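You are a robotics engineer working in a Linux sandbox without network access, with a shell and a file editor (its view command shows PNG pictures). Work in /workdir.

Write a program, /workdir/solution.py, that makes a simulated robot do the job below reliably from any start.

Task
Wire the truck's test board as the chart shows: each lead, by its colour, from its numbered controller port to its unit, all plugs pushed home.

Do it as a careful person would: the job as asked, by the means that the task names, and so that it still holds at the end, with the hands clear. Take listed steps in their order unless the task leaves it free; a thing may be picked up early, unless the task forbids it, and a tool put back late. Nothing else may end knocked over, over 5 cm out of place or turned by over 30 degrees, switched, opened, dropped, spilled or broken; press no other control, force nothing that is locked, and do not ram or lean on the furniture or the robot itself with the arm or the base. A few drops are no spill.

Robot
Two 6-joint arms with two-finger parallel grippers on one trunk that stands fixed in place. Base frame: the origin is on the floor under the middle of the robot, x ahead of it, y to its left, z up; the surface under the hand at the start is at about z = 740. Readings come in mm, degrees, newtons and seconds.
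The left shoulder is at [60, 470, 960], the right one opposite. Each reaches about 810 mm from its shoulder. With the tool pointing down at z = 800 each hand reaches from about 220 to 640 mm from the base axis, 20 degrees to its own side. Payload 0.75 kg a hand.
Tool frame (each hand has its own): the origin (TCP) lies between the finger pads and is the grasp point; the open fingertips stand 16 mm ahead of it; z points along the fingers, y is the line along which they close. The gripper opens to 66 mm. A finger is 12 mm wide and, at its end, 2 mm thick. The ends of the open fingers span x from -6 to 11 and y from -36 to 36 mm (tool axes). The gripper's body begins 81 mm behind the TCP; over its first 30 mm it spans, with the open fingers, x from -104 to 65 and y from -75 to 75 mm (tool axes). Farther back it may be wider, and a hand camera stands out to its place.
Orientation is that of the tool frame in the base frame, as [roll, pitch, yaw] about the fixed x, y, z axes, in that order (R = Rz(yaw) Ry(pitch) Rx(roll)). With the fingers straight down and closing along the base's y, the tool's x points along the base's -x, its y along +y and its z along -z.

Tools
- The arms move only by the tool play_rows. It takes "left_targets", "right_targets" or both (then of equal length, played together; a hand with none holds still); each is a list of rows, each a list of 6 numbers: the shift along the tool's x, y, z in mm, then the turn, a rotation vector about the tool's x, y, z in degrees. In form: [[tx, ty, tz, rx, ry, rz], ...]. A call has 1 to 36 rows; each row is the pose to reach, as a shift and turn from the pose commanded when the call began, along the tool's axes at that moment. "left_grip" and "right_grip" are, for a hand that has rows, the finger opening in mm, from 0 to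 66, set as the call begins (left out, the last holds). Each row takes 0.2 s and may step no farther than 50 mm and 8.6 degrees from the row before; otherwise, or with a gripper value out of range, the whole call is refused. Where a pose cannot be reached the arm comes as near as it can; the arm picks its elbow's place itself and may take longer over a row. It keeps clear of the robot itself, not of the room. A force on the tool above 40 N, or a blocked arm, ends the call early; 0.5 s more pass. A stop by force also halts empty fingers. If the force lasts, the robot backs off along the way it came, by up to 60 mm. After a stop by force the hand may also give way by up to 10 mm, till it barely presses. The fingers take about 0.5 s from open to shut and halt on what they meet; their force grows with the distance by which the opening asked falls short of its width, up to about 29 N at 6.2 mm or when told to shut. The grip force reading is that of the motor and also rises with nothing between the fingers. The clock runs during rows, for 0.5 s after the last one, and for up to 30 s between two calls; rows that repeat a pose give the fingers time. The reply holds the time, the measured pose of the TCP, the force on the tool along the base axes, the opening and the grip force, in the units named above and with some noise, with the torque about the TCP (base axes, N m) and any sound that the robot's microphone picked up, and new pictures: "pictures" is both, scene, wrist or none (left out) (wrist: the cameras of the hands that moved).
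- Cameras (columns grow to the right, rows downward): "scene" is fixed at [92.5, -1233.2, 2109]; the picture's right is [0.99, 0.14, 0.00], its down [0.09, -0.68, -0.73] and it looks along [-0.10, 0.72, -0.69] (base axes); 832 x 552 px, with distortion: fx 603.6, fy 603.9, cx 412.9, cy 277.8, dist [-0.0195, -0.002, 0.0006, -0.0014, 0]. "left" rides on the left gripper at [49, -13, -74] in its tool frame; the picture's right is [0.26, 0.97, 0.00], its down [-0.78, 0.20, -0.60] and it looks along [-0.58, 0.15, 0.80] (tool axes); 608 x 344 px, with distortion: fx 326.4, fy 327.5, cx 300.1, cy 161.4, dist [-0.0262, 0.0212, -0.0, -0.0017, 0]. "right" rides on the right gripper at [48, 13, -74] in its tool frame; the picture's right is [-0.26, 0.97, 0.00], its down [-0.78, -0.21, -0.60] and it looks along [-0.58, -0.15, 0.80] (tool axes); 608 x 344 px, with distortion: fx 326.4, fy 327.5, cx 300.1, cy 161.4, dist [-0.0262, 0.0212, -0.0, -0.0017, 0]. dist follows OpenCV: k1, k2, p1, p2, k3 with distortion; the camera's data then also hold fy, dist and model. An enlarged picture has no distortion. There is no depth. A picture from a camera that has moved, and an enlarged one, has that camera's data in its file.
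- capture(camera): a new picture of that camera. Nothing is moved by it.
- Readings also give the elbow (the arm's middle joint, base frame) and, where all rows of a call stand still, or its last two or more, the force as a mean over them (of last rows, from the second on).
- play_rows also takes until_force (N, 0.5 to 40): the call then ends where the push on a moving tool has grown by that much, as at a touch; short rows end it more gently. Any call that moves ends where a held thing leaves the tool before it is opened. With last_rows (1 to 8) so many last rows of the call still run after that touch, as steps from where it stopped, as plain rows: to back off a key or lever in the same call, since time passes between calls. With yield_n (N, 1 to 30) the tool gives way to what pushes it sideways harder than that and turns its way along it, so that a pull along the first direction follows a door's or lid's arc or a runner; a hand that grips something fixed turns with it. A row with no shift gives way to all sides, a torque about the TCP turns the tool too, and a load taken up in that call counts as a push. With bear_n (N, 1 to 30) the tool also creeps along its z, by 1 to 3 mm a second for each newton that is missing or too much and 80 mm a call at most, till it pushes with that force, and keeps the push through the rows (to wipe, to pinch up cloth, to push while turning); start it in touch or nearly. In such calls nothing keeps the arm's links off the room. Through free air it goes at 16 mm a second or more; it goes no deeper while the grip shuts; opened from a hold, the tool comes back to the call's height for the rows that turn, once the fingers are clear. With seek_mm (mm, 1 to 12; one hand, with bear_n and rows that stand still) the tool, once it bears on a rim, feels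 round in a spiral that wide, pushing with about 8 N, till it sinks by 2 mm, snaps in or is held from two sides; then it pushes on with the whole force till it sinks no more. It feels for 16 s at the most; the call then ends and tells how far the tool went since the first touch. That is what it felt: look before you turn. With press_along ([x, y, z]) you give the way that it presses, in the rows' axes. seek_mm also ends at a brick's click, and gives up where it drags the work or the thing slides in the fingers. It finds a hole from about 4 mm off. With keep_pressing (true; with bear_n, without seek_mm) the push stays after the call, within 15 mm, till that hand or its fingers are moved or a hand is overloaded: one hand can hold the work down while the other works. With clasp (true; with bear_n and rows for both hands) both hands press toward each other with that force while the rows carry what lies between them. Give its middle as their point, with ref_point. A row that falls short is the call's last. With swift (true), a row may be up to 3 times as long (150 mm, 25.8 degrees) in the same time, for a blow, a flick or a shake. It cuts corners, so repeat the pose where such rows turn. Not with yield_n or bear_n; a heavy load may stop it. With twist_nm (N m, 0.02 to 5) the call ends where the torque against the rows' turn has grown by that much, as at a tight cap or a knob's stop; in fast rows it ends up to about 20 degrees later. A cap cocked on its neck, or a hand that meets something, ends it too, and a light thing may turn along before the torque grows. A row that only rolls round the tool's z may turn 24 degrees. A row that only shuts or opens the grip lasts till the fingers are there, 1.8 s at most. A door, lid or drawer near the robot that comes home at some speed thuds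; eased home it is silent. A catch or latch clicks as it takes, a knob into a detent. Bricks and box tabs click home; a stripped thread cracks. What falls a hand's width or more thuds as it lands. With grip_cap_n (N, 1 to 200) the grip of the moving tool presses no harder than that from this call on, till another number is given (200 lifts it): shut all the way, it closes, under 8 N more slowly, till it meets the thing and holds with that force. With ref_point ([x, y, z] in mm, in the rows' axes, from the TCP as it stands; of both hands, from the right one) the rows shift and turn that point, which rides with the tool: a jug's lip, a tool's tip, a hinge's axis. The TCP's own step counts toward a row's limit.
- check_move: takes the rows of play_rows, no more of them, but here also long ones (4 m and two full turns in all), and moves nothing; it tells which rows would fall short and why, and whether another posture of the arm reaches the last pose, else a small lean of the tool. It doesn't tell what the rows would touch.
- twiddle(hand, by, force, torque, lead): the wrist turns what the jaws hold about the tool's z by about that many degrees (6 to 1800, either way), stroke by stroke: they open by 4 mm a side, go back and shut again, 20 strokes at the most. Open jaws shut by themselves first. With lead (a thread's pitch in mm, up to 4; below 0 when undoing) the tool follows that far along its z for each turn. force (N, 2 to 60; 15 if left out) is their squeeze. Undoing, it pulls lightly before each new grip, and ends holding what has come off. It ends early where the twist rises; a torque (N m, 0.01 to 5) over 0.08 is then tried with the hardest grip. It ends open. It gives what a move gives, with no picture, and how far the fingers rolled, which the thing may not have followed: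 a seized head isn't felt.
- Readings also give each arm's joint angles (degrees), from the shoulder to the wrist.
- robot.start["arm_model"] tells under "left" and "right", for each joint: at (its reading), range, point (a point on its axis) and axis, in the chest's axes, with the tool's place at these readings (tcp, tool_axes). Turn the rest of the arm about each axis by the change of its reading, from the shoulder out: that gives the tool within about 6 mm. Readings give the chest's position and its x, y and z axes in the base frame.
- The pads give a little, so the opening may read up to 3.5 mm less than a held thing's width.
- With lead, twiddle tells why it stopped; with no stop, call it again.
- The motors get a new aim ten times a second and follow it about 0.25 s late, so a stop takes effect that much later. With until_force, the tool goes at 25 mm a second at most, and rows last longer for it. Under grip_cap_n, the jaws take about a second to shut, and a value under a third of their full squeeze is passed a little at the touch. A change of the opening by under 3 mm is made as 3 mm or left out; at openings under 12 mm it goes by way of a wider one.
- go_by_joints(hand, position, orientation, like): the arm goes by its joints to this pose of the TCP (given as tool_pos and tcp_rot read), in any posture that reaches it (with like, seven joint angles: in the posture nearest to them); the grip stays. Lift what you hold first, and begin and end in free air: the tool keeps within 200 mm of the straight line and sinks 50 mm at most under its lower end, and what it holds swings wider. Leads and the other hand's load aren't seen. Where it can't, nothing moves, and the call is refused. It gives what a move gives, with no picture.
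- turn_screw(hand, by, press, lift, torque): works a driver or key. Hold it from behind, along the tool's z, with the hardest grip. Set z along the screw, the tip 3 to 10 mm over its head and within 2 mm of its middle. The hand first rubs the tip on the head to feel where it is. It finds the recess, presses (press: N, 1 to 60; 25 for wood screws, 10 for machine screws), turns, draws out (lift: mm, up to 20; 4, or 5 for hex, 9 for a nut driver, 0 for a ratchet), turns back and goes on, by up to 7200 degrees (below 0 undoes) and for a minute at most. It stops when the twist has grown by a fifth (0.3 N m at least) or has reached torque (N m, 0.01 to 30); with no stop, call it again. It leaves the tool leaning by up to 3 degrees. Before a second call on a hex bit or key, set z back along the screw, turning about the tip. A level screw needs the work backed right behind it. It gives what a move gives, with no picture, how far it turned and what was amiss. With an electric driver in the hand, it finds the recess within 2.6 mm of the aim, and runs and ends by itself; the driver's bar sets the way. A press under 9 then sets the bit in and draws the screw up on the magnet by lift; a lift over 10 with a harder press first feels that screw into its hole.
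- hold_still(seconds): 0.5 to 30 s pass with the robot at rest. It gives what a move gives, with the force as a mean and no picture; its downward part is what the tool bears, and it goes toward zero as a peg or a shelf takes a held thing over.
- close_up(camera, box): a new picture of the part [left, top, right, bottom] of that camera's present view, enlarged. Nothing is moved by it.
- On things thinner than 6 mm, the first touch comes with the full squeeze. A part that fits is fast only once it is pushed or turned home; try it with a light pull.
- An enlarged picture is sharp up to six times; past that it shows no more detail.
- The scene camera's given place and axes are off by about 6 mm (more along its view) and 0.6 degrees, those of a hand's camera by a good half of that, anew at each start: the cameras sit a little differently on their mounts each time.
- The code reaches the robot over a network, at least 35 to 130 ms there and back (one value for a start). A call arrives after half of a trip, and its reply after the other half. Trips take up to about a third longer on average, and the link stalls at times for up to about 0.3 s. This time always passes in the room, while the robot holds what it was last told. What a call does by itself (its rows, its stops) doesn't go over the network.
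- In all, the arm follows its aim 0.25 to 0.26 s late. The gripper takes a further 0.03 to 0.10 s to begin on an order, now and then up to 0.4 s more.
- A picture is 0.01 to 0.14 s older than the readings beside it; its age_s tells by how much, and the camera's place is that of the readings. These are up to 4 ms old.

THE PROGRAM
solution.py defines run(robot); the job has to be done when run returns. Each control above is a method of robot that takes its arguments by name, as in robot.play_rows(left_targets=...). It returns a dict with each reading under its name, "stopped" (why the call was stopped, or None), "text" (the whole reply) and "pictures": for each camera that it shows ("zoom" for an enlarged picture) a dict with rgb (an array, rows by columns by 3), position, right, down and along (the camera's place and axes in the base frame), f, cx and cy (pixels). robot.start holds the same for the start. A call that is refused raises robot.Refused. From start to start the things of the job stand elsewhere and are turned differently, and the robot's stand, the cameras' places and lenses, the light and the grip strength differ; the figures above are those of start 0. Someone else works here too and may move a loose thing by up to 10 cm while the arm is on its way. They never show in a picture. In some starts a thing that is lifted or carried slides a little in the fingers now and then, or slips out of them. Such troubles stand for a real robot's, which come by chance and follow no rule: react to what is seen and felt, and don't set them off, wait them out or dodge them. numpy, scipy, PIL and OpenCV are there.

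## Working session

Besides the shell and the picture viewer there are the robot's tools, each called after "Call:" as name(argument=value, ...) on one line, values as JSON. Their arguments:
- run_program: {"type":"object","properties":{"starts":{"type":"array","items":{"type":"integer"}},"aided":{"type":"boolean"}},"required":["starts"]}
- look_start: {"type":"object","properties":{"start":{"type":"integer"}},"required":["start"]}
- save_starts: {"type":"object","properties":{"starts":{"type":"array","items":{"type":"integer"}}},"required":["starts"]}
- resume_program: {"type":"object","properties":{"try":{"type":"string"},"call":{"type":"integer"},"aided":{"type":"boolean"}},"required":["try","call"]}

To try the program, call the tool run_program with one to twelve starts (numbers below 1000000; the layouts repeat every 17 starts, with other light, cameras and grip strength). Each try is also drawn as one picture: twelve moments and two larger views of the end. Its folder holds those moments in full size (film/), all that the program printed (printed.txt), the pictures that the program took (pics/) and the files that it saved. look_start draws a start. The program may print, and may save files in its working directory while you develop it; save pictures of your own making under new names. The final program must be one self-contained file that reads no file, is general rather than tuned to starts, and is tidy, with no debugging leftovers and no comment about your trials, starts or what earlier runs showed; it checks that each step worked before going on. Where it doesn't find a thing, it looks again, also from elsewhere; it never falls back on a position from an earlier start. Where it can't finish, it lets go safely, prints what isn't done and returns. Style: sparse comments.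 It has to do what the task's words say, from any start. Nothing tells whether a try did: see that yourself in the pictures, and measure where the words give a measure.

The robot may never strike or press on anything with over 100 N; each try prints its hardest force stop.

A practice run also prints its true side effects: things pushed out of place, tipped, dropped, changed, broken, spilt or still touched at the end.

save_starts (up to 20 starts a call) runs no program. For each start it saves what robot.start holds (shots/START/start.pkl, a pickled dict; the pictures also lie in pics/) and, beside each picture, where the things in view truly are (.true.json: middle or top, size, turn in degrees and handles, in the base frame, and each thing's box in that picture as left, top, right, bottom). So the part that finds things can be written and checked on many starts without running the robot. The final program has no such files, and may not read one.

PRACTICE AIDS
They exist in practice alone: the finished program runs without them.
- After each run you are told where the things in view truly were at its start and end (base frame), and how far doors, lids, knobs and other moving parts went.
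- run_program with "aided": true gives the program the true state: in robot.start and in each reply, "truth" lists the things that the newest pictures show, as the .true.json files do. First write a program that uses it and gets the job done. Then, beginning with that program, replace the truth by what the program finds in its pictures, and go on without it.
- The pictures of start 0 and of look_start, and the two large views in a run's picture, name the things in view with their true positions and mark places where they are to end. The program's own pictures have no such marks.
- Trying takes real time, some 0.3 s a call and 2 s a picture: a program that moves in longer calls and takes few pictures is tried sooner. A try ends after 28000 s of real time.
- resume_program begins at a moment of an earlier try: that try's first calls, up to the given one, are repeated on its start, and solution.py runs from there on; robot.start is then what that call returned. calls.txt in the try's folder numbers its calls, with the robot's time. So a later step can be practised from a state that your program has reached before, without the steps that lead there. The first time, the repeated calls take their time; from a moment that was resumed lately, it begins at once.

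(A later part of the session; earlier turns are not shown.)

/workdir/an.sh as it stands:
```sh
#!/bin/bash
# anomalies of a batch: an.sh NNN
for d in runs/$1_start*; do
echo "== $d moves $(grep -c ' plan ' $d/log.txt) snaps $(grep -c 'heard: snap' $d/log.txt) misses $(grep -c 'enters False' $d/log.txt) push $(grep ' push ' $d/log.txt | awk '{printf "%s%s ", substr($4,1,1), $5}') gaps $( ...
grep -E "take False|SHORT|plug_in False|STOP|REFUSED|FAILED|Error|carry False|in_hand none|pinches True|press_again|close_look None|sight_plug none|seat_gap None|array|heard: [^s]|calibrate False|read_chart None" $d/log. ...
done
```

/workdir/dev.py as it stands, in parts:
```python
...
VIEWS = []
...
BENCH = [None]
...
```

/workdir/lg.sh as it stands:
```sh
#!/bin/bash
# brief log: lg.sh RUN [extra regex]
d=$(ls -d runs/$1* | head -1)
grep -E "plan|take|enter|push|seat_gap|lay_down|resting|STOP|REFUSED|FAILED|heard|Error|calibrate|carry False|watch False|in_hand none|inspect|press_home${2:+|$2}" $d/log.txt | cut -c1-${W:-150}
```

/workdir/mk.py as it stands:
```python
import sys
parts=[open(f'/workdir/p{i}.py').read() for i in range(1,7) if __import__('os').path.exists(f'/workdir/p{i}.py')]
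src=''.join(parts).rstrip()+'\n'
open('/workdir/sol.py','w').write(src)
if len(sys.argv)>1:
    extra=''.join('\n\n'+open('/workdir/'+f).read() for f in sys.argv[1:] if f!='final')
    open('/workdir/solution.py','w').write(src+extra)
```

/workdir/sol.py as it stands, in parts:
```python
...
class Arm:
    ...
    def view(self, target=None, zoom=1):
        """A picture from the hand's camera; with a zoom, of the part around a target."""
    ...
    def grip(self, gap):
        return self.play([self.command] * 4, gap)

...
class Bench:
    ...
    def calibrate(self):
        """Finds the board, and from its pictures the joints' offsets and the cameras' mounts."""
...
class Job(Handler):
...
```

Call:
run_program(starts=[28,29,30,31,32,33,34,35,36,37], aided=false)

```text
start 28: the program ran to its end; ended at 922 s after 482 calls; force stops 0; side effects: none; picture: runs/027_start28/film.png
truly, at the start (base frame, mm): orange lead middle [341.0, -34.0, 743.0]; orange plug middle [343.0, 138.0, 746.0], turned -81.0 degrees; orange plug middle [338.0, -207.0, 746.0], turned -110.0 degrees; yellow lead middle [306.0, -55.0, 743.0]; yellow plug middle [307.0, 118.0, 746.0], turned -80.0 degrees; yellow plug middle [304.0, -228.0, 746.0], turned -110.0 degrees; red lead middle [436.0, 44.0, 743.0]; red plug middle [408.0, 209.0, 746.0], turned -81.0 degrees; red plug middle [391.0, -112.0, 749.0], turned 16.0 degrees; blue lead middle [386.0, -54.0, 743.0]; blue plug middle [384.0, 117.0, 746.0], turned -65.0 degrees; blue plug middle [412.0, -224.0, 746.0], turned -103.0 degrees; test board middle [554.0, -8.0, 768.0], turned -94.0 degrees; printed battery cover middle [430.0, 360.0, 749.0], turned -85.0 degrees
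truly, at the end (base frame, mm): orange lead middle [542.0, 95.0, 852.0]; orange plug middle [542.0, 208.0, 785.0], turned 71.0 degrees; orange plug middle [534.0, -26.0, 787.0], turned -170.0 degrees; yellow lead middle [556.0, 113.0, 866.0]; yellow plug middle [536.0, 123.0, 784.0], turned 70.0 degrees; yellow plug middle [540.0, 46.0, 787.0], turned -160.0 degrees; red lead middle [550.0, -102.0, 864.0]; red plug middle [531.0, -61.0, 787.0], turned -26.0 degrees; red plug middle [515.0, -137.0, 785.0], turned -172.0 degrees; blue lead middle [526.0, -99.0, 850.0]; blue plug middle [536.0, 10.0, 787.0], turned 111.0 degrees; blue plug middle [508.0, -221.0, 785.0], turned -170.0 degrees; spares box right front ear middle [375.0, 437.0, 741.0], turned to -0.0 degrees (shut 90.0, open 0.0); spares box inner wall middle [316.0, 550.0, 741.0], turned to -0.0 degrees (shut 90.0, open 0.0); spares box wall top middle [345.0, 550.0, 741.0], turned to -0.0 degrees (shut 90.0, open 0.0); spares box front wall middle [374.0, 550.0, 741.0], turned to -0.0 degrees (shut 90.0, open 0.0)
truly, parts that move: spares box right front ear turns from 90 (shut) to 0 (open) degrees: -0 at the start, -0 to -0 on the way, -0 at the end; spares box right side turns from 90 (shut) to 0 (open) degrees: -0 at the start, -0 to -0 on the way, -0 at the end; spares box right back ear turns from 90 (shut) to 0 (open) degrees: 0 at the start, 0 to 0 on the way, 0 at the end; spares box inner wall turns from 90 (shut) to 0 (open) degrees: -0 at the start, -0 to -0 on the way, -0 at the end; spares box wall top turns from 90 (shut) to 0 (open) degrees: -0 at the start, -0 to -0 on the way, -0 at the end; spares box front wall turns from 90 (shut) to 0 (open) degrees: -0 at the start, -0 to -0 on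 the way, -0 at the end
8 seated 981s cpu 44s

start 29: the program ran to its end; ended at 1297 s after 650 calls; force stops 1, the hardest at 40 N; side effects: none; picture: runs/027_start29/film.png
truly, at the start (base frame, mm): orange lead middle [360.0, 3.0, 743.0]; orange plug middle [378.0, 174.0, 746.0], turned -87.0 degrees; orange plug middle [341.0, -169.0, 746.0], turned -115.0 degrees; yellow lead middle [286.0, -25.0, 743.0]; yellow plug middle [292.0, 147.0, 746.0], turned -82.0 degrees; yellow plug middle [278.0, -198.0, 746.0], turned -112.0 degrees; red lead middle [430.0, 128.0, 744.0]; red plug middle [406.0, 299.0, 746.0], turned -35.0 degrees; red plug middle [442.0, -43.0, 746.0], turned -78.0 degrees; blue lead middle [431.0, -16.0, 743.0]; blue plug middle [444.0, 156.0, 746.0], turned 32.0 degrees; blue plug middle [428.0, -188.0, 746.0], turned -120.0 degrees; printed battery cover middle [430.0, 360.0, 749.0], turned -85.0 degrees; test board middle [561.0, -10.0, 768.0], turned -89.0 degrees; spares box right front ear middle [375.0, 437.0, 741.0], turned to -0.0 degrees (shut 90.0, open 0.0); spares box right side middle [464.0, 437.0, 741.0], turned to -0.0 degrees (shut 90.0, open 0.0)
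truly, at the end (base frame, mm): orange lead middle [363.0, 3.0, 743.0]; orange plug middle [378.0, 176.0, 746.0], turned -69.0 degrees; orange plug middle [350.0, -169.0, 746.0], turned -158.0 degrees; yellow lead middle [285.0, -21.0, 743.0]; yellow plug middle [292.0, 152.0, 746.0], turned -87.0 degrees; yellow plug middle [278.0, -193.0, 746.0], turned -104.0 degrees; red lead middle [452.0, -44.0, 764.0]; red plug middle [547.0, -63.0, 786.0], turned -28.0 degrees; red plug middle [329.0, -36.0, 747.0], turned -162.0 degrees; blue lead middle [432.0, -16.0, 743.0]; blue plug middle [444.0, 157.0, 746.0], turned -60.0 degrees; blue plug middle [428.0, -188.0, 746.0], turned -113.0 degrees; spares box right front ear middle [375.0, 437.0, 741.0], turned to -0.0 degrees (shut 90.0, open 0.0); spares box inner wall middle [316.0, 550.0, 741.0], turned to -0.0 degrees (shut 90.0, open 0.0); spares box front wall middle [375.0, 550.0, 741.0], turned to -0.0 degrees (shut 90.0, open 0.0); printed battery cover middle [430.0, 360.0, 749.0], turned -85.0 degrees
truly, parts that move: spares box right front ear turns from 90 (shut) to 0 (open) degrees: -0 at the start, -0 to -0 on the way, -0 at the end; spares box right side turns from 90 (shut) to 0 (open) degrees: -0 at the start, -0 to -0 on the way, -0 at the end; spares box right back ear turns from 90 (shut) to 0 (open) degrees: 0 at the start, 0 to 0 on the way, 0 at the end; spares box front wall turns from 90 (shut) to 0 (open) degrees: -0 at the start, -0 to -0 on the way, -0 at the end; spares box inner wall turns from 90 (shut) to 0 (open) degrees: -0 at the start, -0 to -0 on the way, -0 at the end; spares box wall top turns from 90 (shut) to 0 (open) degrees: -0 at the start, -0 to -0 on the way, -0 at the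 end
Not done: the yellow lead is not home in port 1
Not done: the yellow lead is not home in the green unit
Not done: the blue lead is not home in port 2
Not done: the blue lead is not home in the purple unit
Not done: the orange lead is not home in port 3
Not done: the orange lead is not home in the blue unit
Not done: the red lead is not home in the red unit
1 seated 1265s cpu 89s

start 30: the program ran to its end; ended at 923 s after 499 calls; force stops 0; side effects: none; picture: runs/027_start30/film.png
truly, at the start (base frame, mm): yellow lead middle [280.0, 57.0, 743.0]; yellow plug middle [293.0, -115.0, 746.0], turned -105.0 degrees; red lead middle [378.0, 159.0, 743.0]; red plug middle [385.0, 332.0, 746.0], turned -68.0 degrees; red plug middle [369.0, -13.0, 746.0], turned -121.0 degrees; blue lead middle [350.0, 18.0, 743.0]; blue plug middle [331.0, 190.0, 746.0], turned -64.0 degrees; blue plug middle [368.0, -154.0, 746.0], turned -101.0 degrees; printed battery cover middle [380.0, 410.0, 749.0], turned -85.0 degrees; test board middle [522.0, 38.0, 768.0], turned -91.0 degrees; spares box right front ear middle [325.0, 487.0, 741.0], turned to -0.0 degrees (shut 90.0, open 0.0); spares box right side middle [414.0, 487.0, 741.0], turned to -0.0 degrees (shut 90.0, open 0.0); spares box right back ear middle [502.0, 487.0, 741.0], turned to 0.0 degrees (shut 90.0, open 0.0)
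truly, at the end (base frame, mm): orange lead middle [502.0, 130.0, 851.0]; orange plug middle [495.0, 253.0, 785.0], turned -4.0 degrees; orange plug middle [502.0, 20.0, 786.0], turned 74.0 degrees; yellow lead middle [519.0, 156.0, 866.0]; yellow plug middle [494.0, 168.0, 784.0], turned -1.0 degrees; yellow plug middle [504.0, 92.0, 787.0], turned 165.0 degrees; red lead middle [510.0, -53.0, 873.0]; red plug middle [503.0, -16.0, 787.0], turned -14.0 degrees; red plug middle [492.0, -92.0, 785.0], turned -164.0 degrees; blue lead middle [503.0, -55.0, 852.0]; blue plug middle [503.0, 56.0, 786.0], turned 77.0 degrees; blue plug middle [491.0, -177.0, 784.0], turned -177.0 degrees; printed battery cover middle [380.0, 410.0, 749.0], turned -85.0 degrees; spares box right front ear middle [325.0, 487.0, 741.0], turned to -0.0 degrees (shut 90.0, open 0.0); trailer wheel middle [465.0, -556.0, 790.0], turned -90.0 degrees; spares box right side middle [414.0, 487.0, 741.0], turned to -0.0 degrees (shut 90.0, open 0.0)
truly, parts that move: spares box right front ear turns from 90 (shut) to 0 (open) degrees: -0 at the start, -0 to -0 on the way, -0 at the end; spares box right side turns from 90 (shut) to 0 (open) degrees: -0 at the start, -0 to -0 on the way, -0 at the end; spares box right back ear turns from 90 (shut) to 0 (open) degrees: 0 at the start, 0 to 0 on the way, 0 at the end; spares box front wall turns from 90 (shut) to 0 (open) degrees: -0 at the start, -0 to -0 on the way, -0 at the end; spares box inner wall turns from 90 (shut) to 0 (open) degrees: -0 at the start, -0 to -0 on the way, -0 at the end; spares box right lid wing turns from 90 (shut) to 0 (open) degrees: 0 at the start, 0 to 0 on the way, 0 at the end
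8 seated 1007s cpu 46s

start 31: the program ran to its end; ended at 819 s after 450 calls; force stops 0; side effects: none; picture: runs/027_start31/film.png
truly, at the start (base frame, mm): orange lead middle [280.0, 51.0, 743.0]; orange plug middle [246.0, 221.0, 746.0], turned -71.0 degrees; orange plug middle [310.0, -119.0, 746.0], turned -105.0 degrees; yellow lead middle [288.0, -135.0, 743.0]; yellow plug middle [268.0, 37.0, 746.0], turned -71.0 degrees; yellow plug middle [307.0, -307.0, 746.0], turned -102.0 degrees; red lead middle [335.0, -15.0, 743.0]; red plug middle [341.0, 158.0, 746.0], turned -37.0 degrees; red plug middle [326.0, -188.0, 746.0], turned -138.0 degrees; blue lead middle [352.0, -76.0, 743.0]; blue plug middle [333.0, 95.0, 746.0], turned -82.0 degrees; blue plug middle [367.0, -248.0, 746.0], turned -95.0 degrees; printed battery cover middle [380.0, 310.0, 749.0], turned -85.0 degrees; test board middle [517.0, -7.0, 768.0], turned -82.0 degrees; spares box right front ear middle [325.0, 387.0, 741.0], turned to -0.0 degrees (shut 90.0, open 0.0); spares box right side middle [414.0, 387.0, 741.0], turned to -0.0 degrees (shut 90.0, open 0.0)
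truly, at the end (base frame, mm): orange lead middle [484.0, 94.0, 852.0]; orange plug middle [461.0, 202.0, 785.0], turned 83.0 degrees; orange plug middle [501.0, -27.0, 787.0], turned -158.0 degrees; yellow lead middle [485.0, 107.0, 871.0]; yellow plug middle [472.0, 118.0, 784.0], turned -6.0 degrees; yellow plug middle [492.0, 44.0, 787.0], turned -158.0 degrees; red lead middle [512.0, -143.0, 838.0]; red plug middle [506.0, -63.0, 786.0], turned -18.0 degrees; red plug middle [505.0, -140.0, 785.0], turned -171.0 degrees; blue lead middle [514.0, -102.0, 852.0]; blue plug middle [496.0, 8.0, 787.0], turned 113.0 degrees; blue plug middle [517.0, -224.0, 785.0], turned 178.0 degrees; spares box front wall middle [325.0, 500.0, 741.0], turned to -0.0 degrees (shut 90.0, open 0.0); spares box wall top middle [295.0, 500.0, 741.0], turned to -0.0 degrees (shut 90.0, open 0.0); spares box inner wall middle [266.0, 500.0, 741.0], turned to -0.0 degrees (shut 90.0, open 0.0); spares box middle [414.0, 500.0, 741.0], turned -90.0 degrees
truly, parts that move: spares box right front ear turns from 90 (shut) to 0 (open) degrees: -0 at the start, -0 to -0 on the way, -0 at the end; spares box right side turns from 90 (shut) to 0 (open) degrees: -0 at the start, -0 to -0 on the way, -0 at the end; spares box right back ear turns from 90 (shut) to 0 (open) degrees: 0 at the start, 0 to 0 on the way, 0 at the end; spares box front wall turns from 90 (shut) to 0 (open) degrees: -0 at the start, -0 to -0 on the way, -0 at the end; spares box wall top turns from 90 (shut) to 0 (open) degrees: -0 at the start, -0 to -0 on the way, -0 at the end; spares box inner wall turns from 90 (shut) to 0 (open) degrees: -0 at the start, -0 to -0 on the way, -0 at the end
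8 seated 900s cpu 44s

start 32: the program ran to its end; ended at 960 s after 496 calls; force stops 0; side effects: none; picture: runs/027_start32/film.png
truly, at the start (base frame, mm): orange lead middle [334.0, 215.0, 743.0]; orange plug middle [316.0, 43.0, 746.0], turned -114.0 degrees; yellow lead middle [280.0, 140.0, 743.0]; yellow plug middle [271.0, 313.0, 746.0], turned -77.0 degrees; yellow plug middle [288.0, -32.0, 746.0], turned -106.0 degrees; red lead middle [382.0, 196.0, 743.0]; red plug middle [385.0, 369.0, 746.0], turned -67.0 degrees; red plug middle [377.0, 24.0, 746.0], turned -119.0 degrees; blue lead middle [360.0, 93.0, 743.0]; blue plug middle [350.0, 266.0, 746.0], turned -71.0 degrees; blue plug middle [367.0, -79.0, 746.0], turned -104.0 degrees; test board middle [494.0, 126.0, 768.0], turned -87.0 degrees; printed battery cover middle [380.0, 460.0, 749.0], turned -85.0 degrees; spares box right side middle [414.0, 537.0, 741.0], turned to -0.0 degrees (shut 90.0, open 0.0); spares box right front ear middle [325.0, 537.0, 741.0], turned to -0.0 degrees (shut 90.0, open 0.0); spares box right back ear middle [502.0, 537.0, 741.0], turned to 0.0 degrees (shut 90.0, open 0.0)
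truly, at the end (base frame, mm): orange lead middle [467.0, 207.0, 814.0]; orange plug middle [477.0, 107.0, 787.0], turned -12.0 degrees; orange plug middle [456.0, 339.0, 784.0], turned -158.0 degrees; yellow lead middle [491.0, 243.0, 865.0]; yellow plug middle [460.0, 254.0, 785.0], turned 12.0 degrees; yellow plug middle [474.0, 178.0, 787.0], turned 168.0 degrees; red lead middle [500.0, -4.0, 830.0]; red plug middle [473.0, -6.0, 784.0], turned -13.0 degrees; red plug middle [479.0, 71.0, 786.0], turned -103.0 degrees; blue lead middle [485.0, 25.0, 852.0]; blue plug middle [475.0, 143.0, 786.0], turned -11.0 degrees; blue plug middle [476.0, -91.0, 784.0], turned -162.0 degrees; trailer wheel middle [465.0, -506.0, 790.0], turned -90.0 degrees; printed battery cover middle [380.0, 460.0, 749.0], turned -85.0 degrees; spares box right front ear middle [325.0, 537.0, 741.0], turned to -0.0 degrees (shut 90.0, open 0.0); spares box right side middle [414.0, 537.0, 741.0], turned to -0.0 degrees (shut 90.0, open 0.0)
truly, parts that move: spares box right side turns from 90 (shut) to 0 (open) degrees: -0 at the start, -0 to -0 on the way, -0 at the end; spares box right front ear turns from 90 (shut) to 0 (open) degrees: -0 at the start, -0 to -0 on the way, -0 at the end; spares box right back ear turns from 90 (shut) to 0 (open) degrees: 0 at the start, 0 to 0 on the way, 0 at the end; spares box wall top turns from 90 (shut) to 0 (open) degrees: -0 at the start, -0 to -0 on the way, -0 at the end; spares box front wall turns from 90 (shut) to 0 (open) degrees: -0 at the start, -0 to -0 on the way, -0 at the end
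8 seated 1028s cpu 46s

start 33: the program ran to its end; ended at 905 s after 487 calls; force stops 0; side effects: none; picture: runs/027_start33/film.png
truly, at the start (base frame, mm): orange lead middle [292.0, 40.0, 743.0]; orange plug middle [293.0, 213.0, 746.0], turned -80.0 degrees; orange plug middle [290.0, -132.0, 746.0], turned -110.0 degrees; yellow lead middle [253.0, 17.0, 743.0]; yellow plug middle [245.0, 189.0, 746.0], turned -78.0 degrees; yellow plug middle [259.0, -156.0, 746.0], turned -107.0 degrees; red lead middle [368.0, 1.0, 743.0]; red plug middle [377.0, 173.0, 746.0], turned -69.0 degrees; red plug middle [356.0, -172.0, 746.0], turned -122.0 degrees; blue lead middle [323.0, -117.0, 743.0]; blue plug middle [337.0, 55.0, 746.0], turned -76.0 degrees; blue plug middle [307.0, -289.0, 746.0], turned -112.0 degrees; test board middle [512.0, -61.0, 768.0], turned -97.0 degrees; printed battery cover middle [380.0, 310.0, 749.0], turned -85.0 degrees; leaf spring middle [580.0, -524.0, 767.0], turned -90.0 degrees
truly, at the end (base frame, mm): orange lead middle [509.0, 46.0, 850.0]; orange plug middle [509.0, 156.0, 785.0], turned 79.0 degrees; orange plug middle [492.0, -77.0, 786.0], turned -174.0 degrees; yellow lead middle [504.0, 9.0, 871.0]; yellow plug middle [499.0, 71.0, 784.0], turned -23.0 degrees; yellow plug middle [500.0, -5.0, 787.0], turned 97.0 degrees; red lead middle [496.0, -127.0, 868.0]; red plug middle [487.0, -112.0, 786.0], turned 97.0 degrees; red plug middle [469.0, -187.0, 785.0], turned -176.0 degrees; blue lead middle [460.0, -165.0, 827.0]; blue plug middle [459.0, -271.0, 784.0], turned -8.0 degrees; blue plug middle [496.0, -41.0, 786.0], turned -172.0 degrees; spares box front wall middle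 [324.0, 500.0, 741.0], turned to -0.0 degrees (shut 90.0, open 0.0); spares box wall top middle [295.0, 500.0, 741.0], turned to -0.0 degrees (shut 90.0, open 0.0); spares box right front ear middle [325.0, 387.0, 741.0], turned to -0.0 degrees (shut 90.0, open 0.0); spares box inner wall middle [266.0, 500.0, 741.0], turned to -0.0 degrees (shut 90.0, open 0.0)
truly, parts that move: spares box right front ear turns from 90 (shut) to 0 (open) degrees: -0 at the start, -0 to -0 on the way, -0 at the end; spares box right side turns from 90 (shut) to 0 (open) degrees: -0 at the start, -0 to -0 on the way, -0 at the end; spares box front wall turns from 90 (shut) to 0 (open) degrees: -0 at the start, -0 to -0 on the way, -0 at the end; spares box wall top turns from 90 (shut) to 0 (open) degrees: -0 at the start, -0 to -0 on the way, -0 at the end; spares box inner wall turns from 90 (shut) to 0 (open) degrees: -0 at the start, -0 to -0 on the way, -0 at the end; spares box back wall turns from 90 (shut) to 0 (open) degrees: -0 at the start, -0 to -0 on the way, -0 at the end; spares box right lid wing turns from 90 (shut) to 0 (open) degrees: 0 at the start, 0 to 0 on the way, 0 at the end; spares box right back ear turns from 90 (shut) to 0 (open) degrees: 0 at the start, 0 to 0 on the way, 0 at the end
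8 seated 981s cpu 48s

start 34: the program ran to its end; ended at 1129 s after 643 calls; force stops 0; side effects: none; picture: runs/027_start34/film.png
truly, at the start (base frame, mm): orange lead middle [363.0, 22.0, 743.0]; orange plug middle [376.0, 194.0, 746.0], turned -84.0 degrees; orange plug middle [351.0, -150.0, 746.0], turned -107.0 degrees; yellow lead middle [277.0, 9.0, 743.0]; yellow plug middle [273.0, 182.0, 746.0], turned -79.0 degrees; yellow plug middle [279.0, -163.0, 746.0], turned -108.0 degrees; red lead middle [428.0, 51.0, 743.0]; red plug middle [444.0, 224.0, 746.0], turned -70.0 degrees; red plug middle [411.0, -120.0, 746.0], turned -125.0 degrees; blue lead middle [378.0, -67.0, 743.0]; blue plug middle [408.0, 103.0, 746.0], turned -67.0 degrees; blue plug middle [338.0, -234.0, 746.0], turned -127.0 degrees; printed battery cover middle [430.0, 360.0, 749.0], turned -85.0 degrees; test board middle [572.0, -1.0, 768.0], turned -95.0 degrees; spares box right front ear middle [375.0, 437.0, 741.0], turned to -0.0 degrees (shut 90.0, open 0.0); spares box right side middle [464.0, 437.0, 741.0], turned to -0.0 degrees (shut 90.0, open 0.0)
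truly, at the end (base frame, mm): orange lead middle [569.0, 104.0, 849.0]; orange plug middle [564.0, 215.0, 785.0], turned 3.0 degrees; orange plug middle [552.0, -18.0, 786.0], turned -173.0 degrees; yellow lead middle [541.0, 142.0, 823.0]; yellow plug middle [559.0, 54.0, 787.0], turned 71.0 degrees; yellow plug middle [557.0, 131.0, 784.0], turned 161.0 degrees; red lead middle [557.0, -104.0, 874.0]; red plug middle [549.0, -53.0, 787.0], turned -30.0 degrees; red plug middle [532.0, -128.0, 785.0], turned -171.0 degrees; blue lead middle [547.0, -105.0, 852.0]; blue plug middle [556.0, 18.0, 786.0], turned -19.0 degrees; blue plug middle [524.0, -213.0, 785.0], turned 98.0 degrees; spares box right front ear middle [375.0, 437.0, 741.0], turned to -0.0 degrees (shut 90.0, open 0.0); spares box inner wall middle [316.0, 550.0, 741.0], turned to -0.0 degrees (shut 90.0, open 0.0); spares box wall top middle [345.0, 550.0, 741.0], turned to -0.0 degrees (shut 90.0, open 0.0); spares box front wall middle [374.0, 550.0, 741.0], turned to -0.0 degrees (shut 90.0, open 0.0)
truly, parts that move: spares box right front ear turns from 90 (shut) to 0 (open) degrees: -0 at the start, -0 to -0 on the way, -0 at the end; spares box right side turns from 90 (shut) to 0 (open) degrees: -0 at the start, -0 to -0 on the way, -0 at the end; spares box right back ear turns from 90 (shut) to 0 (open) degrees: 0 at the start, 0 to 0 on the way, 0 at the end; spares box inner wall turns from 90 (shut) to 0 (open) degrees: -0 at the start, -0 to -0 on the way, -0 at the end; spares box wall top turns from 90 (shut) to 0 (open) degrees: -0 at the start, -0 to -0 on the way, -0 at the end; spares box front wall turns from 90 (shut) to 0 (open) degrees: -0 at the start, -0 to -0 on the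 way, -0 at the end
8 seated 1555s cpu 49s

start 35: the program ran to its end; ended at 816 s after 448 calls; force stops 0; side effects: none; picture: runs/027_start35/film.png
truly, at the start (base frame, mm): orange lead middle [303.0, 85.0, 743.0]; orange plug middle [282.0, 256.0, 746.0], turned -68.0 degrees; orange plug middle [324.0, -86.0, 746.0], turned -87.0 degrees; yellow lead middle [283.0, 82.0, 744.0]; yellow plug middle [320.0, 248.0, 746.0], turned -89.0 degrees; yellow plug middle [278.0, -87.0, 746.0], turned -159.0 degrees; red lead middle [386.0, 24.0, 743.0]; red plug middle [370.0, 197.0, 746.0], turned -60.0 degrees; red plug middle [400.0, -148.0, 746.0], turned -113.0 degrees; blue lead middle [298.0, -17.0, 747.0]; blue plug middle [323.0, 155.0, 746.0], turned -35.0 degrees; blue plug middle [257.0, -184.0, 746.0], turned 163.0 degrees; test board middle [516.0, 96.0, 768.0], turned -90.0 degrees; printed battery cover middle [380.0, 410.0, 749.0], turned -85.0 degrees; spares box right front ear middle [325.0, 487.0, 741.0], turned to -0.0 degrees (shut 90.0, open 0.0); spares box right side middle [414.0, 487.0, 741.0], turned to -0.0 degrees (shut 90.0, open 0.0)
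truly, at the end (base frame, mm): orange lead middle [480.0, 209.0, 817.0]; orange plug middle [497.0, 79.0, 787.0], turned -16.0 degrees; orange plug middle [486.0, 311.0, 785.0], turned 178.0 degrees; yellow lead middle [503.0, 161.0, 869.0]; yellow plug middle [487.0, 226.0, 785.0], turned -13.0 degrees; yellow plug middle [498.0, 150.0, 787.0], turned 79.0 degrees; red lead middle [508.0, 16.0, 874.0]; red plug middle [499.0, 42.0, 786.0], turned -13.0 degrees; red plug middle [489.0, -34.0, 785.0], turned -166.0 degrees; blue lead middle [498.0, 1.0, 853.0]; blue plug middle [498.0, 114.0, 787.0], turned 165.0 degrees; blue plug middle [490.0, -119.0, 784.0], turned 103.0 degrees; printed battery cover middle [380.0, 410.0, 749.0], turned -85.0 degrees; spares box right front ear middle [325.0, 487.0, 741.0], turned to -0.0 degrees (shut 90.0, open 0.0); trailer wheel middle [465.0, -556.0, 790.0], turned -90.0 degrees; spares box right side middle [414.0, 487.0, 741.0], turned to -0.0 degrees (shut 90.0, open 0.0)
truly, parts that move: spares box right front ear turns from 90 (shut) to 0 (open) degrees: -0 at the start, -0 to -0 on the way, -0 at the end; spares box right side turns from 90 (shut) to 0 (open) degrees: -0 at the start, -0 to -0 on the way, -0 at the end; spares box front wall turns from 90 (shut) to 0 (open) degrees: -0 at the start, -0 to -0 on the way, -0 at the end; spares box right back ear turns from 90 (shut) to 0 (open) degrees: 0 at the start, 0 to 0 on the way, 0 at the end; spares box right lid wing turns from 90 (shut) to 0 (open) degrees: 0 at the start, 0 to 0 on the way, 0 at the end; spares box inner wall turns from 90 (shut) to 0 (open) degrees: -0 at the start, -0 to -0 on the way, -0 at the end
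8 seated 934s cpu 44s

start 36: the program ran to its end; ended at 1030 s after 521 calls; force stops 0; side effects: none; picture: runs/027_start36/film.png
truly, at the start (base frame, mm): orange lead middle [356.0, 6.0, 743.0]; orange plug middle [344.0, 178.0, 746.0], turned -77.0 degrees; orange plug middle [370.0, -166.0, 746.0], turned -106.0 degrees; yellow lead middle [277.0, -58.0, 743.0]; yellow plug middle [255.0, 113.0, 746.0], turned -73.0 degrees; yellow plug middle [297.0, -230.0, 746.0], turned -102.0 degrees; red lead middle [374.0, 64.0, 743.0]; red plug middle [370.0, 237.0, 746.0], turned -35.0 degrees; red plug middle [378.0, -109.0, 746.0], turned -131.0 degrees; blue lead middle [339.0, -66.0, 743.0]; blue plug middle [341.0, 107.0, 746.0], turned -71.0 degrees; blue plug middle [334.0, -239.0, 746.0], turned -109.0 degrees; test board middle [494.0, 33.0, 768.0], turned -91.0 degrees; printed battery cover middle [380.0, 360.0, 749.0], turned -85.0 degrees; spares box right front ear middle [325.0, 437.0, 741.0], turned to -0.0 degrees (shut 90.0, open 0.0); spares box right side middle [414.0, 437.0, 741.0], turned to -0.0 degrees (shut 90.0, open 0.0)
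truly, at the end (base frame, mm): orange lead middle [477.0, 136.0, 852.0]; orange plug middle [471.0, 248.0, 785.0], turned 11.0 degrees; orange plug middle [474.0, 15.0, 786.0], turned -167.0 degrees; yellow lead middle [480.0, 151.0, 871.0]; yellow plug middle [469.0, 164.0, 785.0], turned -13.0 degrees; yellow plug middle [477.0, 87.0, 787.0], turned -146.0 degrees; red lead middle [484.0, -58.0, 870.0]; red plug middle [473.0, -21.0, 786.0], turned -14.0 degrees; red plug middle [461.0, -97.0, 785.0], turned -168.0 degrees; blue lead middle [451.0, -76.0, 827.0]; blue plug middle [458.0, -181.0, 785.0], turned 10.0 degrees; blue plug middle [474.0, 51.0, 787.0], turned -167.0 degrees; spares box right front ear middle [325.0, 437.0, 741.0], turned to -0.0 degrees (shut 90.0, open 0.0); printed battery cover middle [380.0, 360.0, 749.0], turned -85.0 degrees; spares box wall top middle [295.0, 550.0, 741.0], turned to -0.0 degrees (shut 90.0, open 0.0); spares box front wall middle [325.0, 550.0, 741.0], turned to -0.0 degrees (shut 90.0, open 0.0)
truly, parts that move: spares box right front ear turns from 90 (shut) to 0 (open) degrees: -0 at the start, -0 to -0 on the way, -0 at the end; spares box right side turns from 90 (shut) to 0 (open) degrees: -0 at the start, -0 to -0 on the way, -0 at the end; spares box wall top turns from 90 (shut) to 0 (open) degrees: -0 at the start, -0 to -0 on the way, -0 at the end; spares box front wall turns from 90 (shut) to 0 (open) degrees: -0 at the start, -0 to -0 on the way, -0 at the end; spares box inner wall turns from 90 (shut) to 0 (open) degrees: -0 at the start, -0 to -0 on the way, -0 at the end; spares box right back ear turns from 90 (shut) to 0 (open) degrees: 0 at the start, 0 to 0 on the way, 0 at the end
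8 seated 1056s cpu 48s

start 37: the program ran to its end; ended at 1010 s after 512 calls; force stops 1, the hardest at 48 N; side effects: none; picture: runs/027_start37/film.png
truly, at the start (base frame, mm): orange lead middle [343.0, 144.0, 743.0]; orange plug middle [333.0, 316.0, 746.0], turned -77.0 degrees; orange plug middle [352.0, -29.0, 746.0], turned -106.0 degrees; yellow lead middle [325.0, -37.0, 743.0]; yellow plug middle [299.0, 134.0, 746.0], turned -72.0 degrees; yellow plug middle [349.0, -208.0, 746.0], turned -101.0 degrees; red lead middle [408.0, 74.0, 743.0]; red plug middle [371.0, 241.0, 746.0], turned -38.0 degrees; red plug middle [450.0, -93.0, 746.0], turned -80.0 degrees; blue lead middle [419.0, -77.0, 743.0]; blue plug middle [452.0, 92.0, 746.0], turned -83.0 degrees; blue plug middle [384.0, -246.0, 746.0], turned -111.0 degrees; test board middle [555.0, 52.0, 768.0], turned -89.0 degrees; printed battery cover middle [430.0, 360.0, 749.0], turned -85.0 degrees
truly, at the end (base frame, mm): orange lead middle [546.0, 157.0, 847.0]; orange plug middle [524.0, 266.0, 785.0], turned 99.0 degrees; yellow lead middle [522.0, 168.0, 871.0]; yellow plug middle [525.0, 181.0, 785.0], turned -11.0 degrees; yellow plug middle [536.0, 105.0, 787.0], turned -140.0 degrees; red lead middle [545.0, 11.0, 816.0]; red plug middle [528.0, -79.0, 785.0], turned 53.0 degrees; blue lead middle [537.0, -31.0, 820.0]; blue plug middle [528.0, -164.0, 785.0], turned -84.0 degrees; spares box inner wall middle [316.0, 550.0, 741.0], turned to -0.0 degrees (shut 90.0, open 0.0); spares box front wall middle [375.0, 550.0, 741.0], turned to -0.0 degrees (shut 90.0, open 0.0); printed battery cover middle [430.0, 360.0, 749.0], turned -85.0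 degrees; spares box middle [464.0, 550.0, 741.0], turned -90.0 degrees; trailer wheel middle [515.0, -606.0, 790.0], turned -90.0 degrees; spares box left front ear middle [375.0, 663.0, 741.0], turned to -0.0 degrees (shut 90.0, open 0.0); spares box back wall middle [553.0, 550.0, 741.0], turned to -0.0 degrees (shut 90.0, open 0.0)
truly, parts that move: spares box right front ear turns from 90 (shut) to 0 (open) degrees: -0 at the start, -0 to -0 on the way, -0 at the end; spares box right side turns from 90 (shut) to 0 (open) degrees: -0 at the start, -0 to -0 on the way, -0 at the end; spares box right lid wing turns from 90 (shut) to 0 (open) degrees: 0 at the start, 0 to 0 on the way, 0 at the end; spares box right back ear turns from 90 (shut) to 0 (open) degrees: 0 at the start, 0 to 0 on the way, 0 at the end; spares box inner wall turns from 90 (shut) to 0 (open) degrees: -0 at the start, -0 to -0 on the way, -0 at the end; spares box wall top turns from 90 (shut) to 0 (open) degrees: -0 at the start, -0 to -0 on the way, -0 at the end; spares box front wall turns from 90 (shut) to 0 (open) degrees: -0 at the start, -0 to -0 on the way, -0 at the end; spares box left front ear turns from 90 (shut) to 0 (open) degrees: -0 at the start, -0 to -0 on the way, -0 at the end
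8 seated 1155s cpu 52s
```

```bash
cd /workdir; W=130 ./an.sh 027 | awk '/^==/{n=0} {n++; if(n<14) print}'
```

```text
== runs/027_start28 moves 8 snaps 8 misses 0 push T1 T1 T1 T1 T1 T1 T1 T1  gaps -0.1 0.0 0.4 -0.1 -0.1 0.7 0.2 0.9 
[30 v12] read_chart None
[34 v13] read_chart None
[38 v14] read_chart None
[42 v15] read_chart None
[46 v16] read_chart None
[50 v17] read_chart None
== runs/027_start29 moves 24 snaps 1 misses 0 push T1  gaps 
[34 v13] read_chart None
[114 v41] take False
[189 v68] take False
[306 v103] take False
[321 v107] take False
[336 v111] take False
[351 v115] take False
[366 v119] take False
[381 v123] take False
[396 v127] take False
[411 v131] take False
[426 v135] take False
== runs/027_start30 moves 9 snaps 8 misses 2 push T1 T1 T1 T1 T1 T1 T1 T1  gaps -0.0 -0.1 0.1 -0.1 0.2 0.3 -0.1 0.4 
[372 v93] plan 34.7 l orange(228,306,743 95 s0.75) (14, -25, 0) ->(array([308., 226.]), 80); 56
== runs/027_start31 moves 8 snaps 8 misses 0 push T1 T1 T1 T1 T1 T1 T1 T1  gaps 0.4 -0.6 0.0 0.2 0.2 0.2 -0.4 0.4 
== runs/027_start32 moves 8 snaps 8 misses 0 push T1 T1 T1 T1 T1 T1 T1 T1  gaps -0.2 -0.1 0.2 0.3 0.0 0.5 -0.3 0.3 
== runs/027_start33 moves 10 snaps 8 misses 0 push T1 T1 T1 T1 T1 T1 T1 T1  gaps -0.2 0.0 -0.0 -0.0 -0.2 -0.4 0.2 0.5 
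[34 v13] read_chart None
[317 v84] in_hand none gap 14.3 0.76/53 0.73/78
[320 v84] take False
[366 v94] plan 29.4 l yellow(245,189,746 92 s0.80) (14, -25, 0) ->(array([304., 110.]), 80); 36
== runs/027_start34 moves 9 snaps 8 misses 13 push T1 T1 T1 T1 T1 T1 T1 T1  gaps 0.8 -0.1 0.1 -0.3 0.3 0.2 0.4 -0.3 
[34 v13] read_chart None
[519 v116] plug_in False
== runs/027_start35 moves 8 snaps 8 misses 0 push T1 T1 T1 T1 T1 T1 T1 T1  gaps 0.1 0.1 0.1 -0.1 0.4 0.2 0.3 0.3 
== runs/027_start36 moves 10 snaps 8 misses 0 push T1 T1 T1 T1 T1 T1 T1 T1  gaps 0.3 0.0 0.1 -0.1 -0.2 0.4 0.3 0.0 
[30 v12] read_chart None
[34 v13] read_chart None
[38 v14] read_chart None
[46 v16] read_chart None
[50 v17] read_chart None
[54 v18] read_chart None
[223 v62] plan -15.5 l orange(343,204,745 158 s0.82) (0, 0, 0) ->(array([306., 219.]), 130); 61
[452 v111] in_hand none gap 15.6 0.77/54 0.71/75
[455 v111] take False
== runs/027_start37 moves 9 snaps 8 misses 0 push T1 T1 T1 T1 T1 T1 T1 T1 F1  gaps -0.2 0.1 -0.2 0.1 1.2 0.4 0.5 -0.0 0.2 
SHORT 296 right hand out of reach, approached as far as the arm can: row 2 (row 2: joint 2 at its end (1 is at the shoulder); shor
[406 v102] plan -13.4 l blue(428,151,746 112 s0.75) (14, 0, 0) ->(array([283., -18.]), -160); 23
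STOPPED 493 stopped in row 14 (right hand): the force on the tool passed its limit at 48 N (the readings are from after the stop);
[500 v118] press_again 2 1.2180681275677898
```

```bash
cd /workdir && W=190 ./lg.sh 027_start29 'SHORT|close_look|survey' | head -70
```

```text
[28 v11] calibrate True [-0.55  0.57 -0.49  1.05 -0.29  4.72] [ 1.07  3.23 -6.58 -0.24  0.04 -0.5 ] [-0.56 -0.49  0.21  0.69  0.49 -2.29] [-4.   -5.16  8.07  0.02  0.69 -0.93]
[100 v38] survey yellow(294,146,743 88 s0.92) red(409,298,743 91 s0.89) blue(446,155,743 84 s0.88) red(443,-42,743 -93 s0.88) blue(430,-187,743 -90 s0.87) orange(381,173,743 84 s0.86) orange
[100 v38] plan 8.6 r orange(342,-168,742 -94 s0.70) (28,) ->3; 42
[104 v39] close_look orange(342,-169,738 -97 s0.76) 0.70/48 0.81/79 
[106 v40] close_look orange(343,-169,738 -98 s0.82) 0.70/49 0.83/86 
[114 v41] take False
[174 v65] survey yellow(294,146,743 88 s0.93) blue(446,155,743 84 s0.89) red(409,298,743 91 s0.89) red(443,-43,743 -93 s0.87) blue(430,-187,743 -90 s0.86) orange(381,173,743 85 s0.86) orange
[174 v65] plan 13.2 r orange(346,-168,742 -94 s0.69) (34,) ->3; 42
[179 v66] close_look orange(347,-170,738 -96 s0.75) 0.62/40 0.78/76 
[181 v67] close_look orange(347,-170,736 -96 s0.83) 0.58/42 0.76/80 
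[189 v68] take False
[249 v92] survey yellow(294,146,743 88 s0.92) blue(446,155,743 84 s0.89) red(443,-43,743 -93 s0.88) red(407,299,743 92 s0.86) blue(427,-187,743 -89 s0.86) orange(380,175,743 85 s0.86) orange
[249 v92] plan 16.3 l red(407,299,743 92 s0.86) (28,) ->4; 42
[253 v93] close_look red(409,298,742 92 s0.91) 0.48/23 0.33/19 0.25/17 0.38/27 0.93/99 
[255 v94] close_look red(409,298,742 92 s0.93) 0.36/8 0.93/65 0.31/18 0.47/21 0.94/100 
[260 v95] take True
[278 v98] enters True [-0.4 -0.3 -4.2]
  call 279 heard: snap
[281 v98] push True 1
[286 v99] seat_gap -0.2 0.83/224 0.87/91 0.87/92 0.87/91 0.38/41 
[291 v100] survey blue(447,155,743 84 s0.84) yellow(294,146,743 88 s0.80) orange(381,174,743 84 s0.68) blue(431,-187,743 94 s0.56) red(448,-127,743 -23 s0.52) []
[291 v100] plan -24.9 r red(448,-127,743 -23 s0.52) (28,) ->red; 35
[296 v101] close_look red(449,-123,743 -22 s0.91) 0.94/65 0.91/96 
[298 v102] close_look red(448,-123,743 -22 s0.92) 0.90/63 0.93/100 
[306 v103] take False
[308 v104] survey red(451,-120,743 -26 s0.84) yellow(294,147,743 87 s0.79) blue(430,-187,743 -88 s0.76) blue(446,155,743 82 s0.67) orange(380,174,743 -98 s0.51) []
[308 v104] plan -20.4 r red(451,-120,743 -26 s0.84) (34,) ->red; 35
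[311 v105] close_look red(453,-117,741 -26 s0.91) 0.88/57 0.89/93 
[313 v106] close_look red(453,-117,741 -27 s0.93) 0.92/59 0.92/99 
[321 v107] take False
[323 v108] survey red(454,-113,743 -32 s0.82) blue(431,-188,743 -89 s0.78) yellow(294,147,743 87 s0.76) blue(446,155,743 84 s0.68) orange(380,174,743 -97 s0.51) []
[323 v108] plan -20.9 r red(454,-113,743 -32 s0.82) (28,) ->red; 35
[326 v109] close_look red(455,-109,740 -33 s0.91) 0.95/59 0.87/91 
[328 v110] close_look red(454,-109,740 -34 s0.93) 0.90/63 0.88/94 
[336 v111] take False
[338 v112] survey yellow(294,147,743 87 s0.81) red(459,-105,743 -37 s0.80) blue(431,-187,743 -88 s0.77) blue(446,155,743 83 s0.73) orange(380,175,743 84 s0.59) []
[338 v112] plan -20.3 r red(459,-105,743 -37 s0.80) (34,) ->red; 35
[341 v113] close_look red(461,-103,741 -35 s0.91) 0.89/58 0.89/86 
[343 v114] close_look red(461,-102,741 -35 s0.92) 0.89/57 0.95/103 
[351 v115] take False
[353 v116] survey red(458,-102,743 -42 s0.88) yellow(293,147,743 88 s0.80) blue(430,-188,743 -88 s0.78) blue(446,155,743 84 s0.74) orange(380,175,743 83 s0.58) []
[353 v116] plan -16.1 r red(458,-102,743 -42 s0.88) (22,) ->red; 35
[356 v117] close_look red(462,-95,739 -34 s0.91) 0.93/62 0.97/100 
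[358 v118] close_look red(462,-95,739 -33 s0.94) 0.94/65 0.95/101 
[366 v119] take False
[368 v120] survey red(460,-98,743 -36 s0.91) yellow(294,147,743 88 s0.83) blue(431,-188,743 -87 s0.77) blue(446,155,743 83 s0.73) orange(380,174,743 -97 s0.57) []
[368 v120] plan -16.8 r red(460,-98,743 -36 s0.91) (28,) ->red; 35
[371 v121] close_look red(464,-90,740 -30 s0.91) 0.96/66 0.95/100 
[373 v122] close_look red(463,-90,743 -29 s0.93) 0.94/66 0.96/94 
[381 v123] take False
[383 v124] survey red(460,-93,743 -39 s0.88) yellow(294,146,743 88 s0.82) blue(431,-188,743 -88 s0.77) blue(446,155,743 83 s0.66) orange(380,173,743 -97 s0.54) []
[383 v124] plan -10.6 r red(460,-93,743 -39 s0.88) (28,) ->red; 159
[386 v125] close_look red(460,-93,742 -41 s0.91) 0.94/65 0.98/93 
[388 v126] close_look red(459,-93,743 -41 s0.79) 0.89/62 0.90/95 
[396 v127] take False
[398 v128] survey yellow(294,147,743 88 s0.80) blue(431,-187,743 -88 s0.78) blue(446,155,743 81 s0.75) red(458,-94,743 -46 s0.70) orange(380,173,743 -98 s0.56) []
[398 v128] plan -5.8 r red(458,-94,743 -46 s0.70) (17,) ->red; 160
[401 v129] close_look red(459,-92,744 -45 s0.79) 0.73/49 0.73/78 
[403 v130] close_look red(460,-91,745 -47 s0.81) 0.70/48 0.76/81 
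[411 v131] take False
[413 v132] survey yellow(294,147,743 87 s0.80) red(463,-90,743 -45 s0.79) blue(431,-188,743 -88 s0.77) blue(446,155,743 83 s0.68) orange(380,174,743 -95 s0.54) []
[413 v132] plan -6.4 r red(463,-90,743 -45 s0.79) (34,) ->red; 160
[416 v133] close_look red(465,-89,743 -44 s0.79) 0.78/51 0.80/76 
[418 v134] close_look red(465,-88,742 -44 s0.80) 0.82/59 0.84/90 
[426 v135] take False
[428 v136] survey red(466,-83,743 -39 s0.84) yellow(294,147,743 87 s0.83) blue(430,-187,743 -88 s0.79) blue(446,154,743 83 s0.70) orange(380,175,743 84 s0.61) []
[428 v136] plan -10.9 r red(466,-83,743 -39 s0.84) (22,) ->red; 160
[431 v137] close_look red(468,-80,742 -42 s0.69) 0.72/48 0.73/75 
[433 v138] close_look red(468,-80,743 -43 s0.71) 0.74/50 0.80/85 
[442 v139] take False
```

```bash
cd /workdir && sed -n 1,45p runs/027_start29/log.txt | grep -E "fit_fingers|adjust|calibr" | cut -c1-150; grep -A12 '^\[106 v40\] close' runs/027_start29/log.txt | cut -c1-150; python vw.py 027_start29 3 480 6 7 8 39 40 41
```

```text
[4 v0] fit_fingers [ 4.35  1.    2.33 -0.12 -0.54  0.4 ] 0.65 115
[4 v0] adjust 0.33 [543.98 -31.26 739.65] -4.1
[6 v1] fit_fingers [ 3.94  0.81  2.29 -0.23 -0.29  0.43] 0.64 114
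[6 v1] adjust 0.38 [562.47 -19.91 739.37] -0.6
[8 v2] fit_fingers [ 4.74  1.12  1.66 -0.24 -0.79  0.28] 0.62 113
[8 v2] adjust 1.47 [562.94 -14.12 738.52] 0.5
[10 v3] fit_fingers [ 0.99  3.34 -6.69 -0.17  0.1  -0.51] 0.63 118
[10 v3] adjust 1.28 [557.49 -13.84 739.49] 0.2
[12 v4] fit_fingers [ 0.8   3.18 -6.65 -0.24  0.16 -0.52] 0.58 107
[12 v4] adjust 1.42 [557.46 -14.46 739.5 ] 0.1
[14 v5] fit_fingers [-3.83 -0.88  6.47  0.31  0.92 -1.72] 0.5 93
[14 v5] adjust 1.51 [558.85 -14.4  739.79] 0.3
[18 v6] fit_fingers [-4.53 -5.34  8.32 -0.09  0.91 -1.06] 0.65 111
[18 v6] adjust 1.5 [562.15 -10.89 739.64] 0.6
[20 v7] fit_fingers [-4.53 -5.47  8.4  -0.16  0.91 -1.09] 0.66 111
[20 v7] adjust 1.49 [565.62  -7.35 739.34] 1.1
[22 v8] fit_fingers [-4.5  -5.35  8.17 -0.12  0.92 -1.08] 0.66 111
[22 v8] adjust 1.48 [563.34  -9.72 738.86] 0.8
[24 v9] fit_fingers [-4.6  -5.49  8.41 -0.19  0.95 -1.04] 0.65 110
[24 v9] adjust 1.44 [565.07  -8.23 737.61] 1.0
[26 v10] fit_fingers [-0.33 -3.2   0.19  0.08 -0.1   0.08] 0.54 99
[26 v10] adjust 2.04 [564.31  -9.52 737.24] 1.0
[28 v11] fit_fingers [-0.58 -3.63  1.05  0.    0.04 -0.06] 0.32 59
[28 v11] adjust 2.1 [565.15  -9.28 737.06] 1.1
[28 v11] adjust 2.1 [565.15  -9.28 737.06] 1.1
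[28 v11] calibrate True [-0.55  0.57 -0.49  1.05 -0.29  4.72] [ 1.07  3.23 -6.58 -0.24  0.04 -0.5 ] [-0.56 -0.49  0.21  0.69  0.49 -2.29] [-4.   -5.16
[106 v40] close_look orange(343,-169,738 -98 s0.82) 0.70/49 0.83/86 
[107 v40] move True r [ 344. -158.  759.] err [ 0.5  0.9 -0.3]
[108 v40] move True r [ 344. -158.  747.] err [ 1.   1.  11.5]
[109 v40] grip 0 11.2 25.7
[110 v40] move True r [ 345. -157.  774.] err [ 0.2 -1.9 -0.2]
[111 v41] in_hand [ 1.6  -3.52 22.3 ] slant 32.9 gap 10.8 0.79/86 0.25/16 0.83/91
[112 v41] move True r [ 345. -157.  759.] err [ 1.   0.7 -0.1]
[113 v41] grip 26 26.0 0.1
[114 v41] move True r [ 347. -156.  927.] err [-0.2  0.9 -0.4]
[114 v41] take False
[116 v42] find_board [ 0.4  -2.08  0.37 -0.16  0.02  0.1 ] 0.9 296
[119 v45] find_plugs red(444,-42,743 -92 s0.79)
[119 v45] find_plugs orange(380,172,743 -98 s0.57)
```

View /workdir/v/a.png

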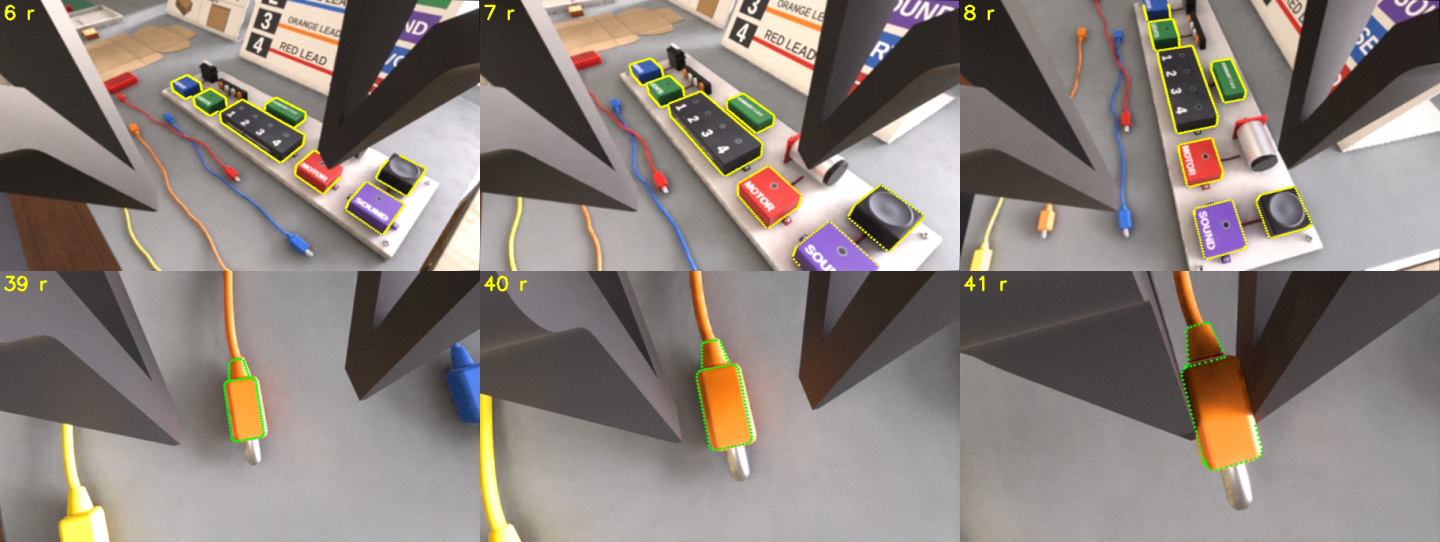

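```bash
cd /workdir && cat > e6.py <<'EOF'
_fb = find_board
def find_board(view, *a, **k):
    r = _fb(view, *a, **k)
    arm = [x for x in BENCH[0].arms if x.name == VIEWS[view.n]['arm']][0]
    for gap in (34, 0):
        arm.grip(gap); arm.view()
    return r
def _run(robot):
    job = Job(robot)
    print(job.calibrate())
EOF
python mk.py dev.py dev2.py e6.py
```

```text
(no output)
```

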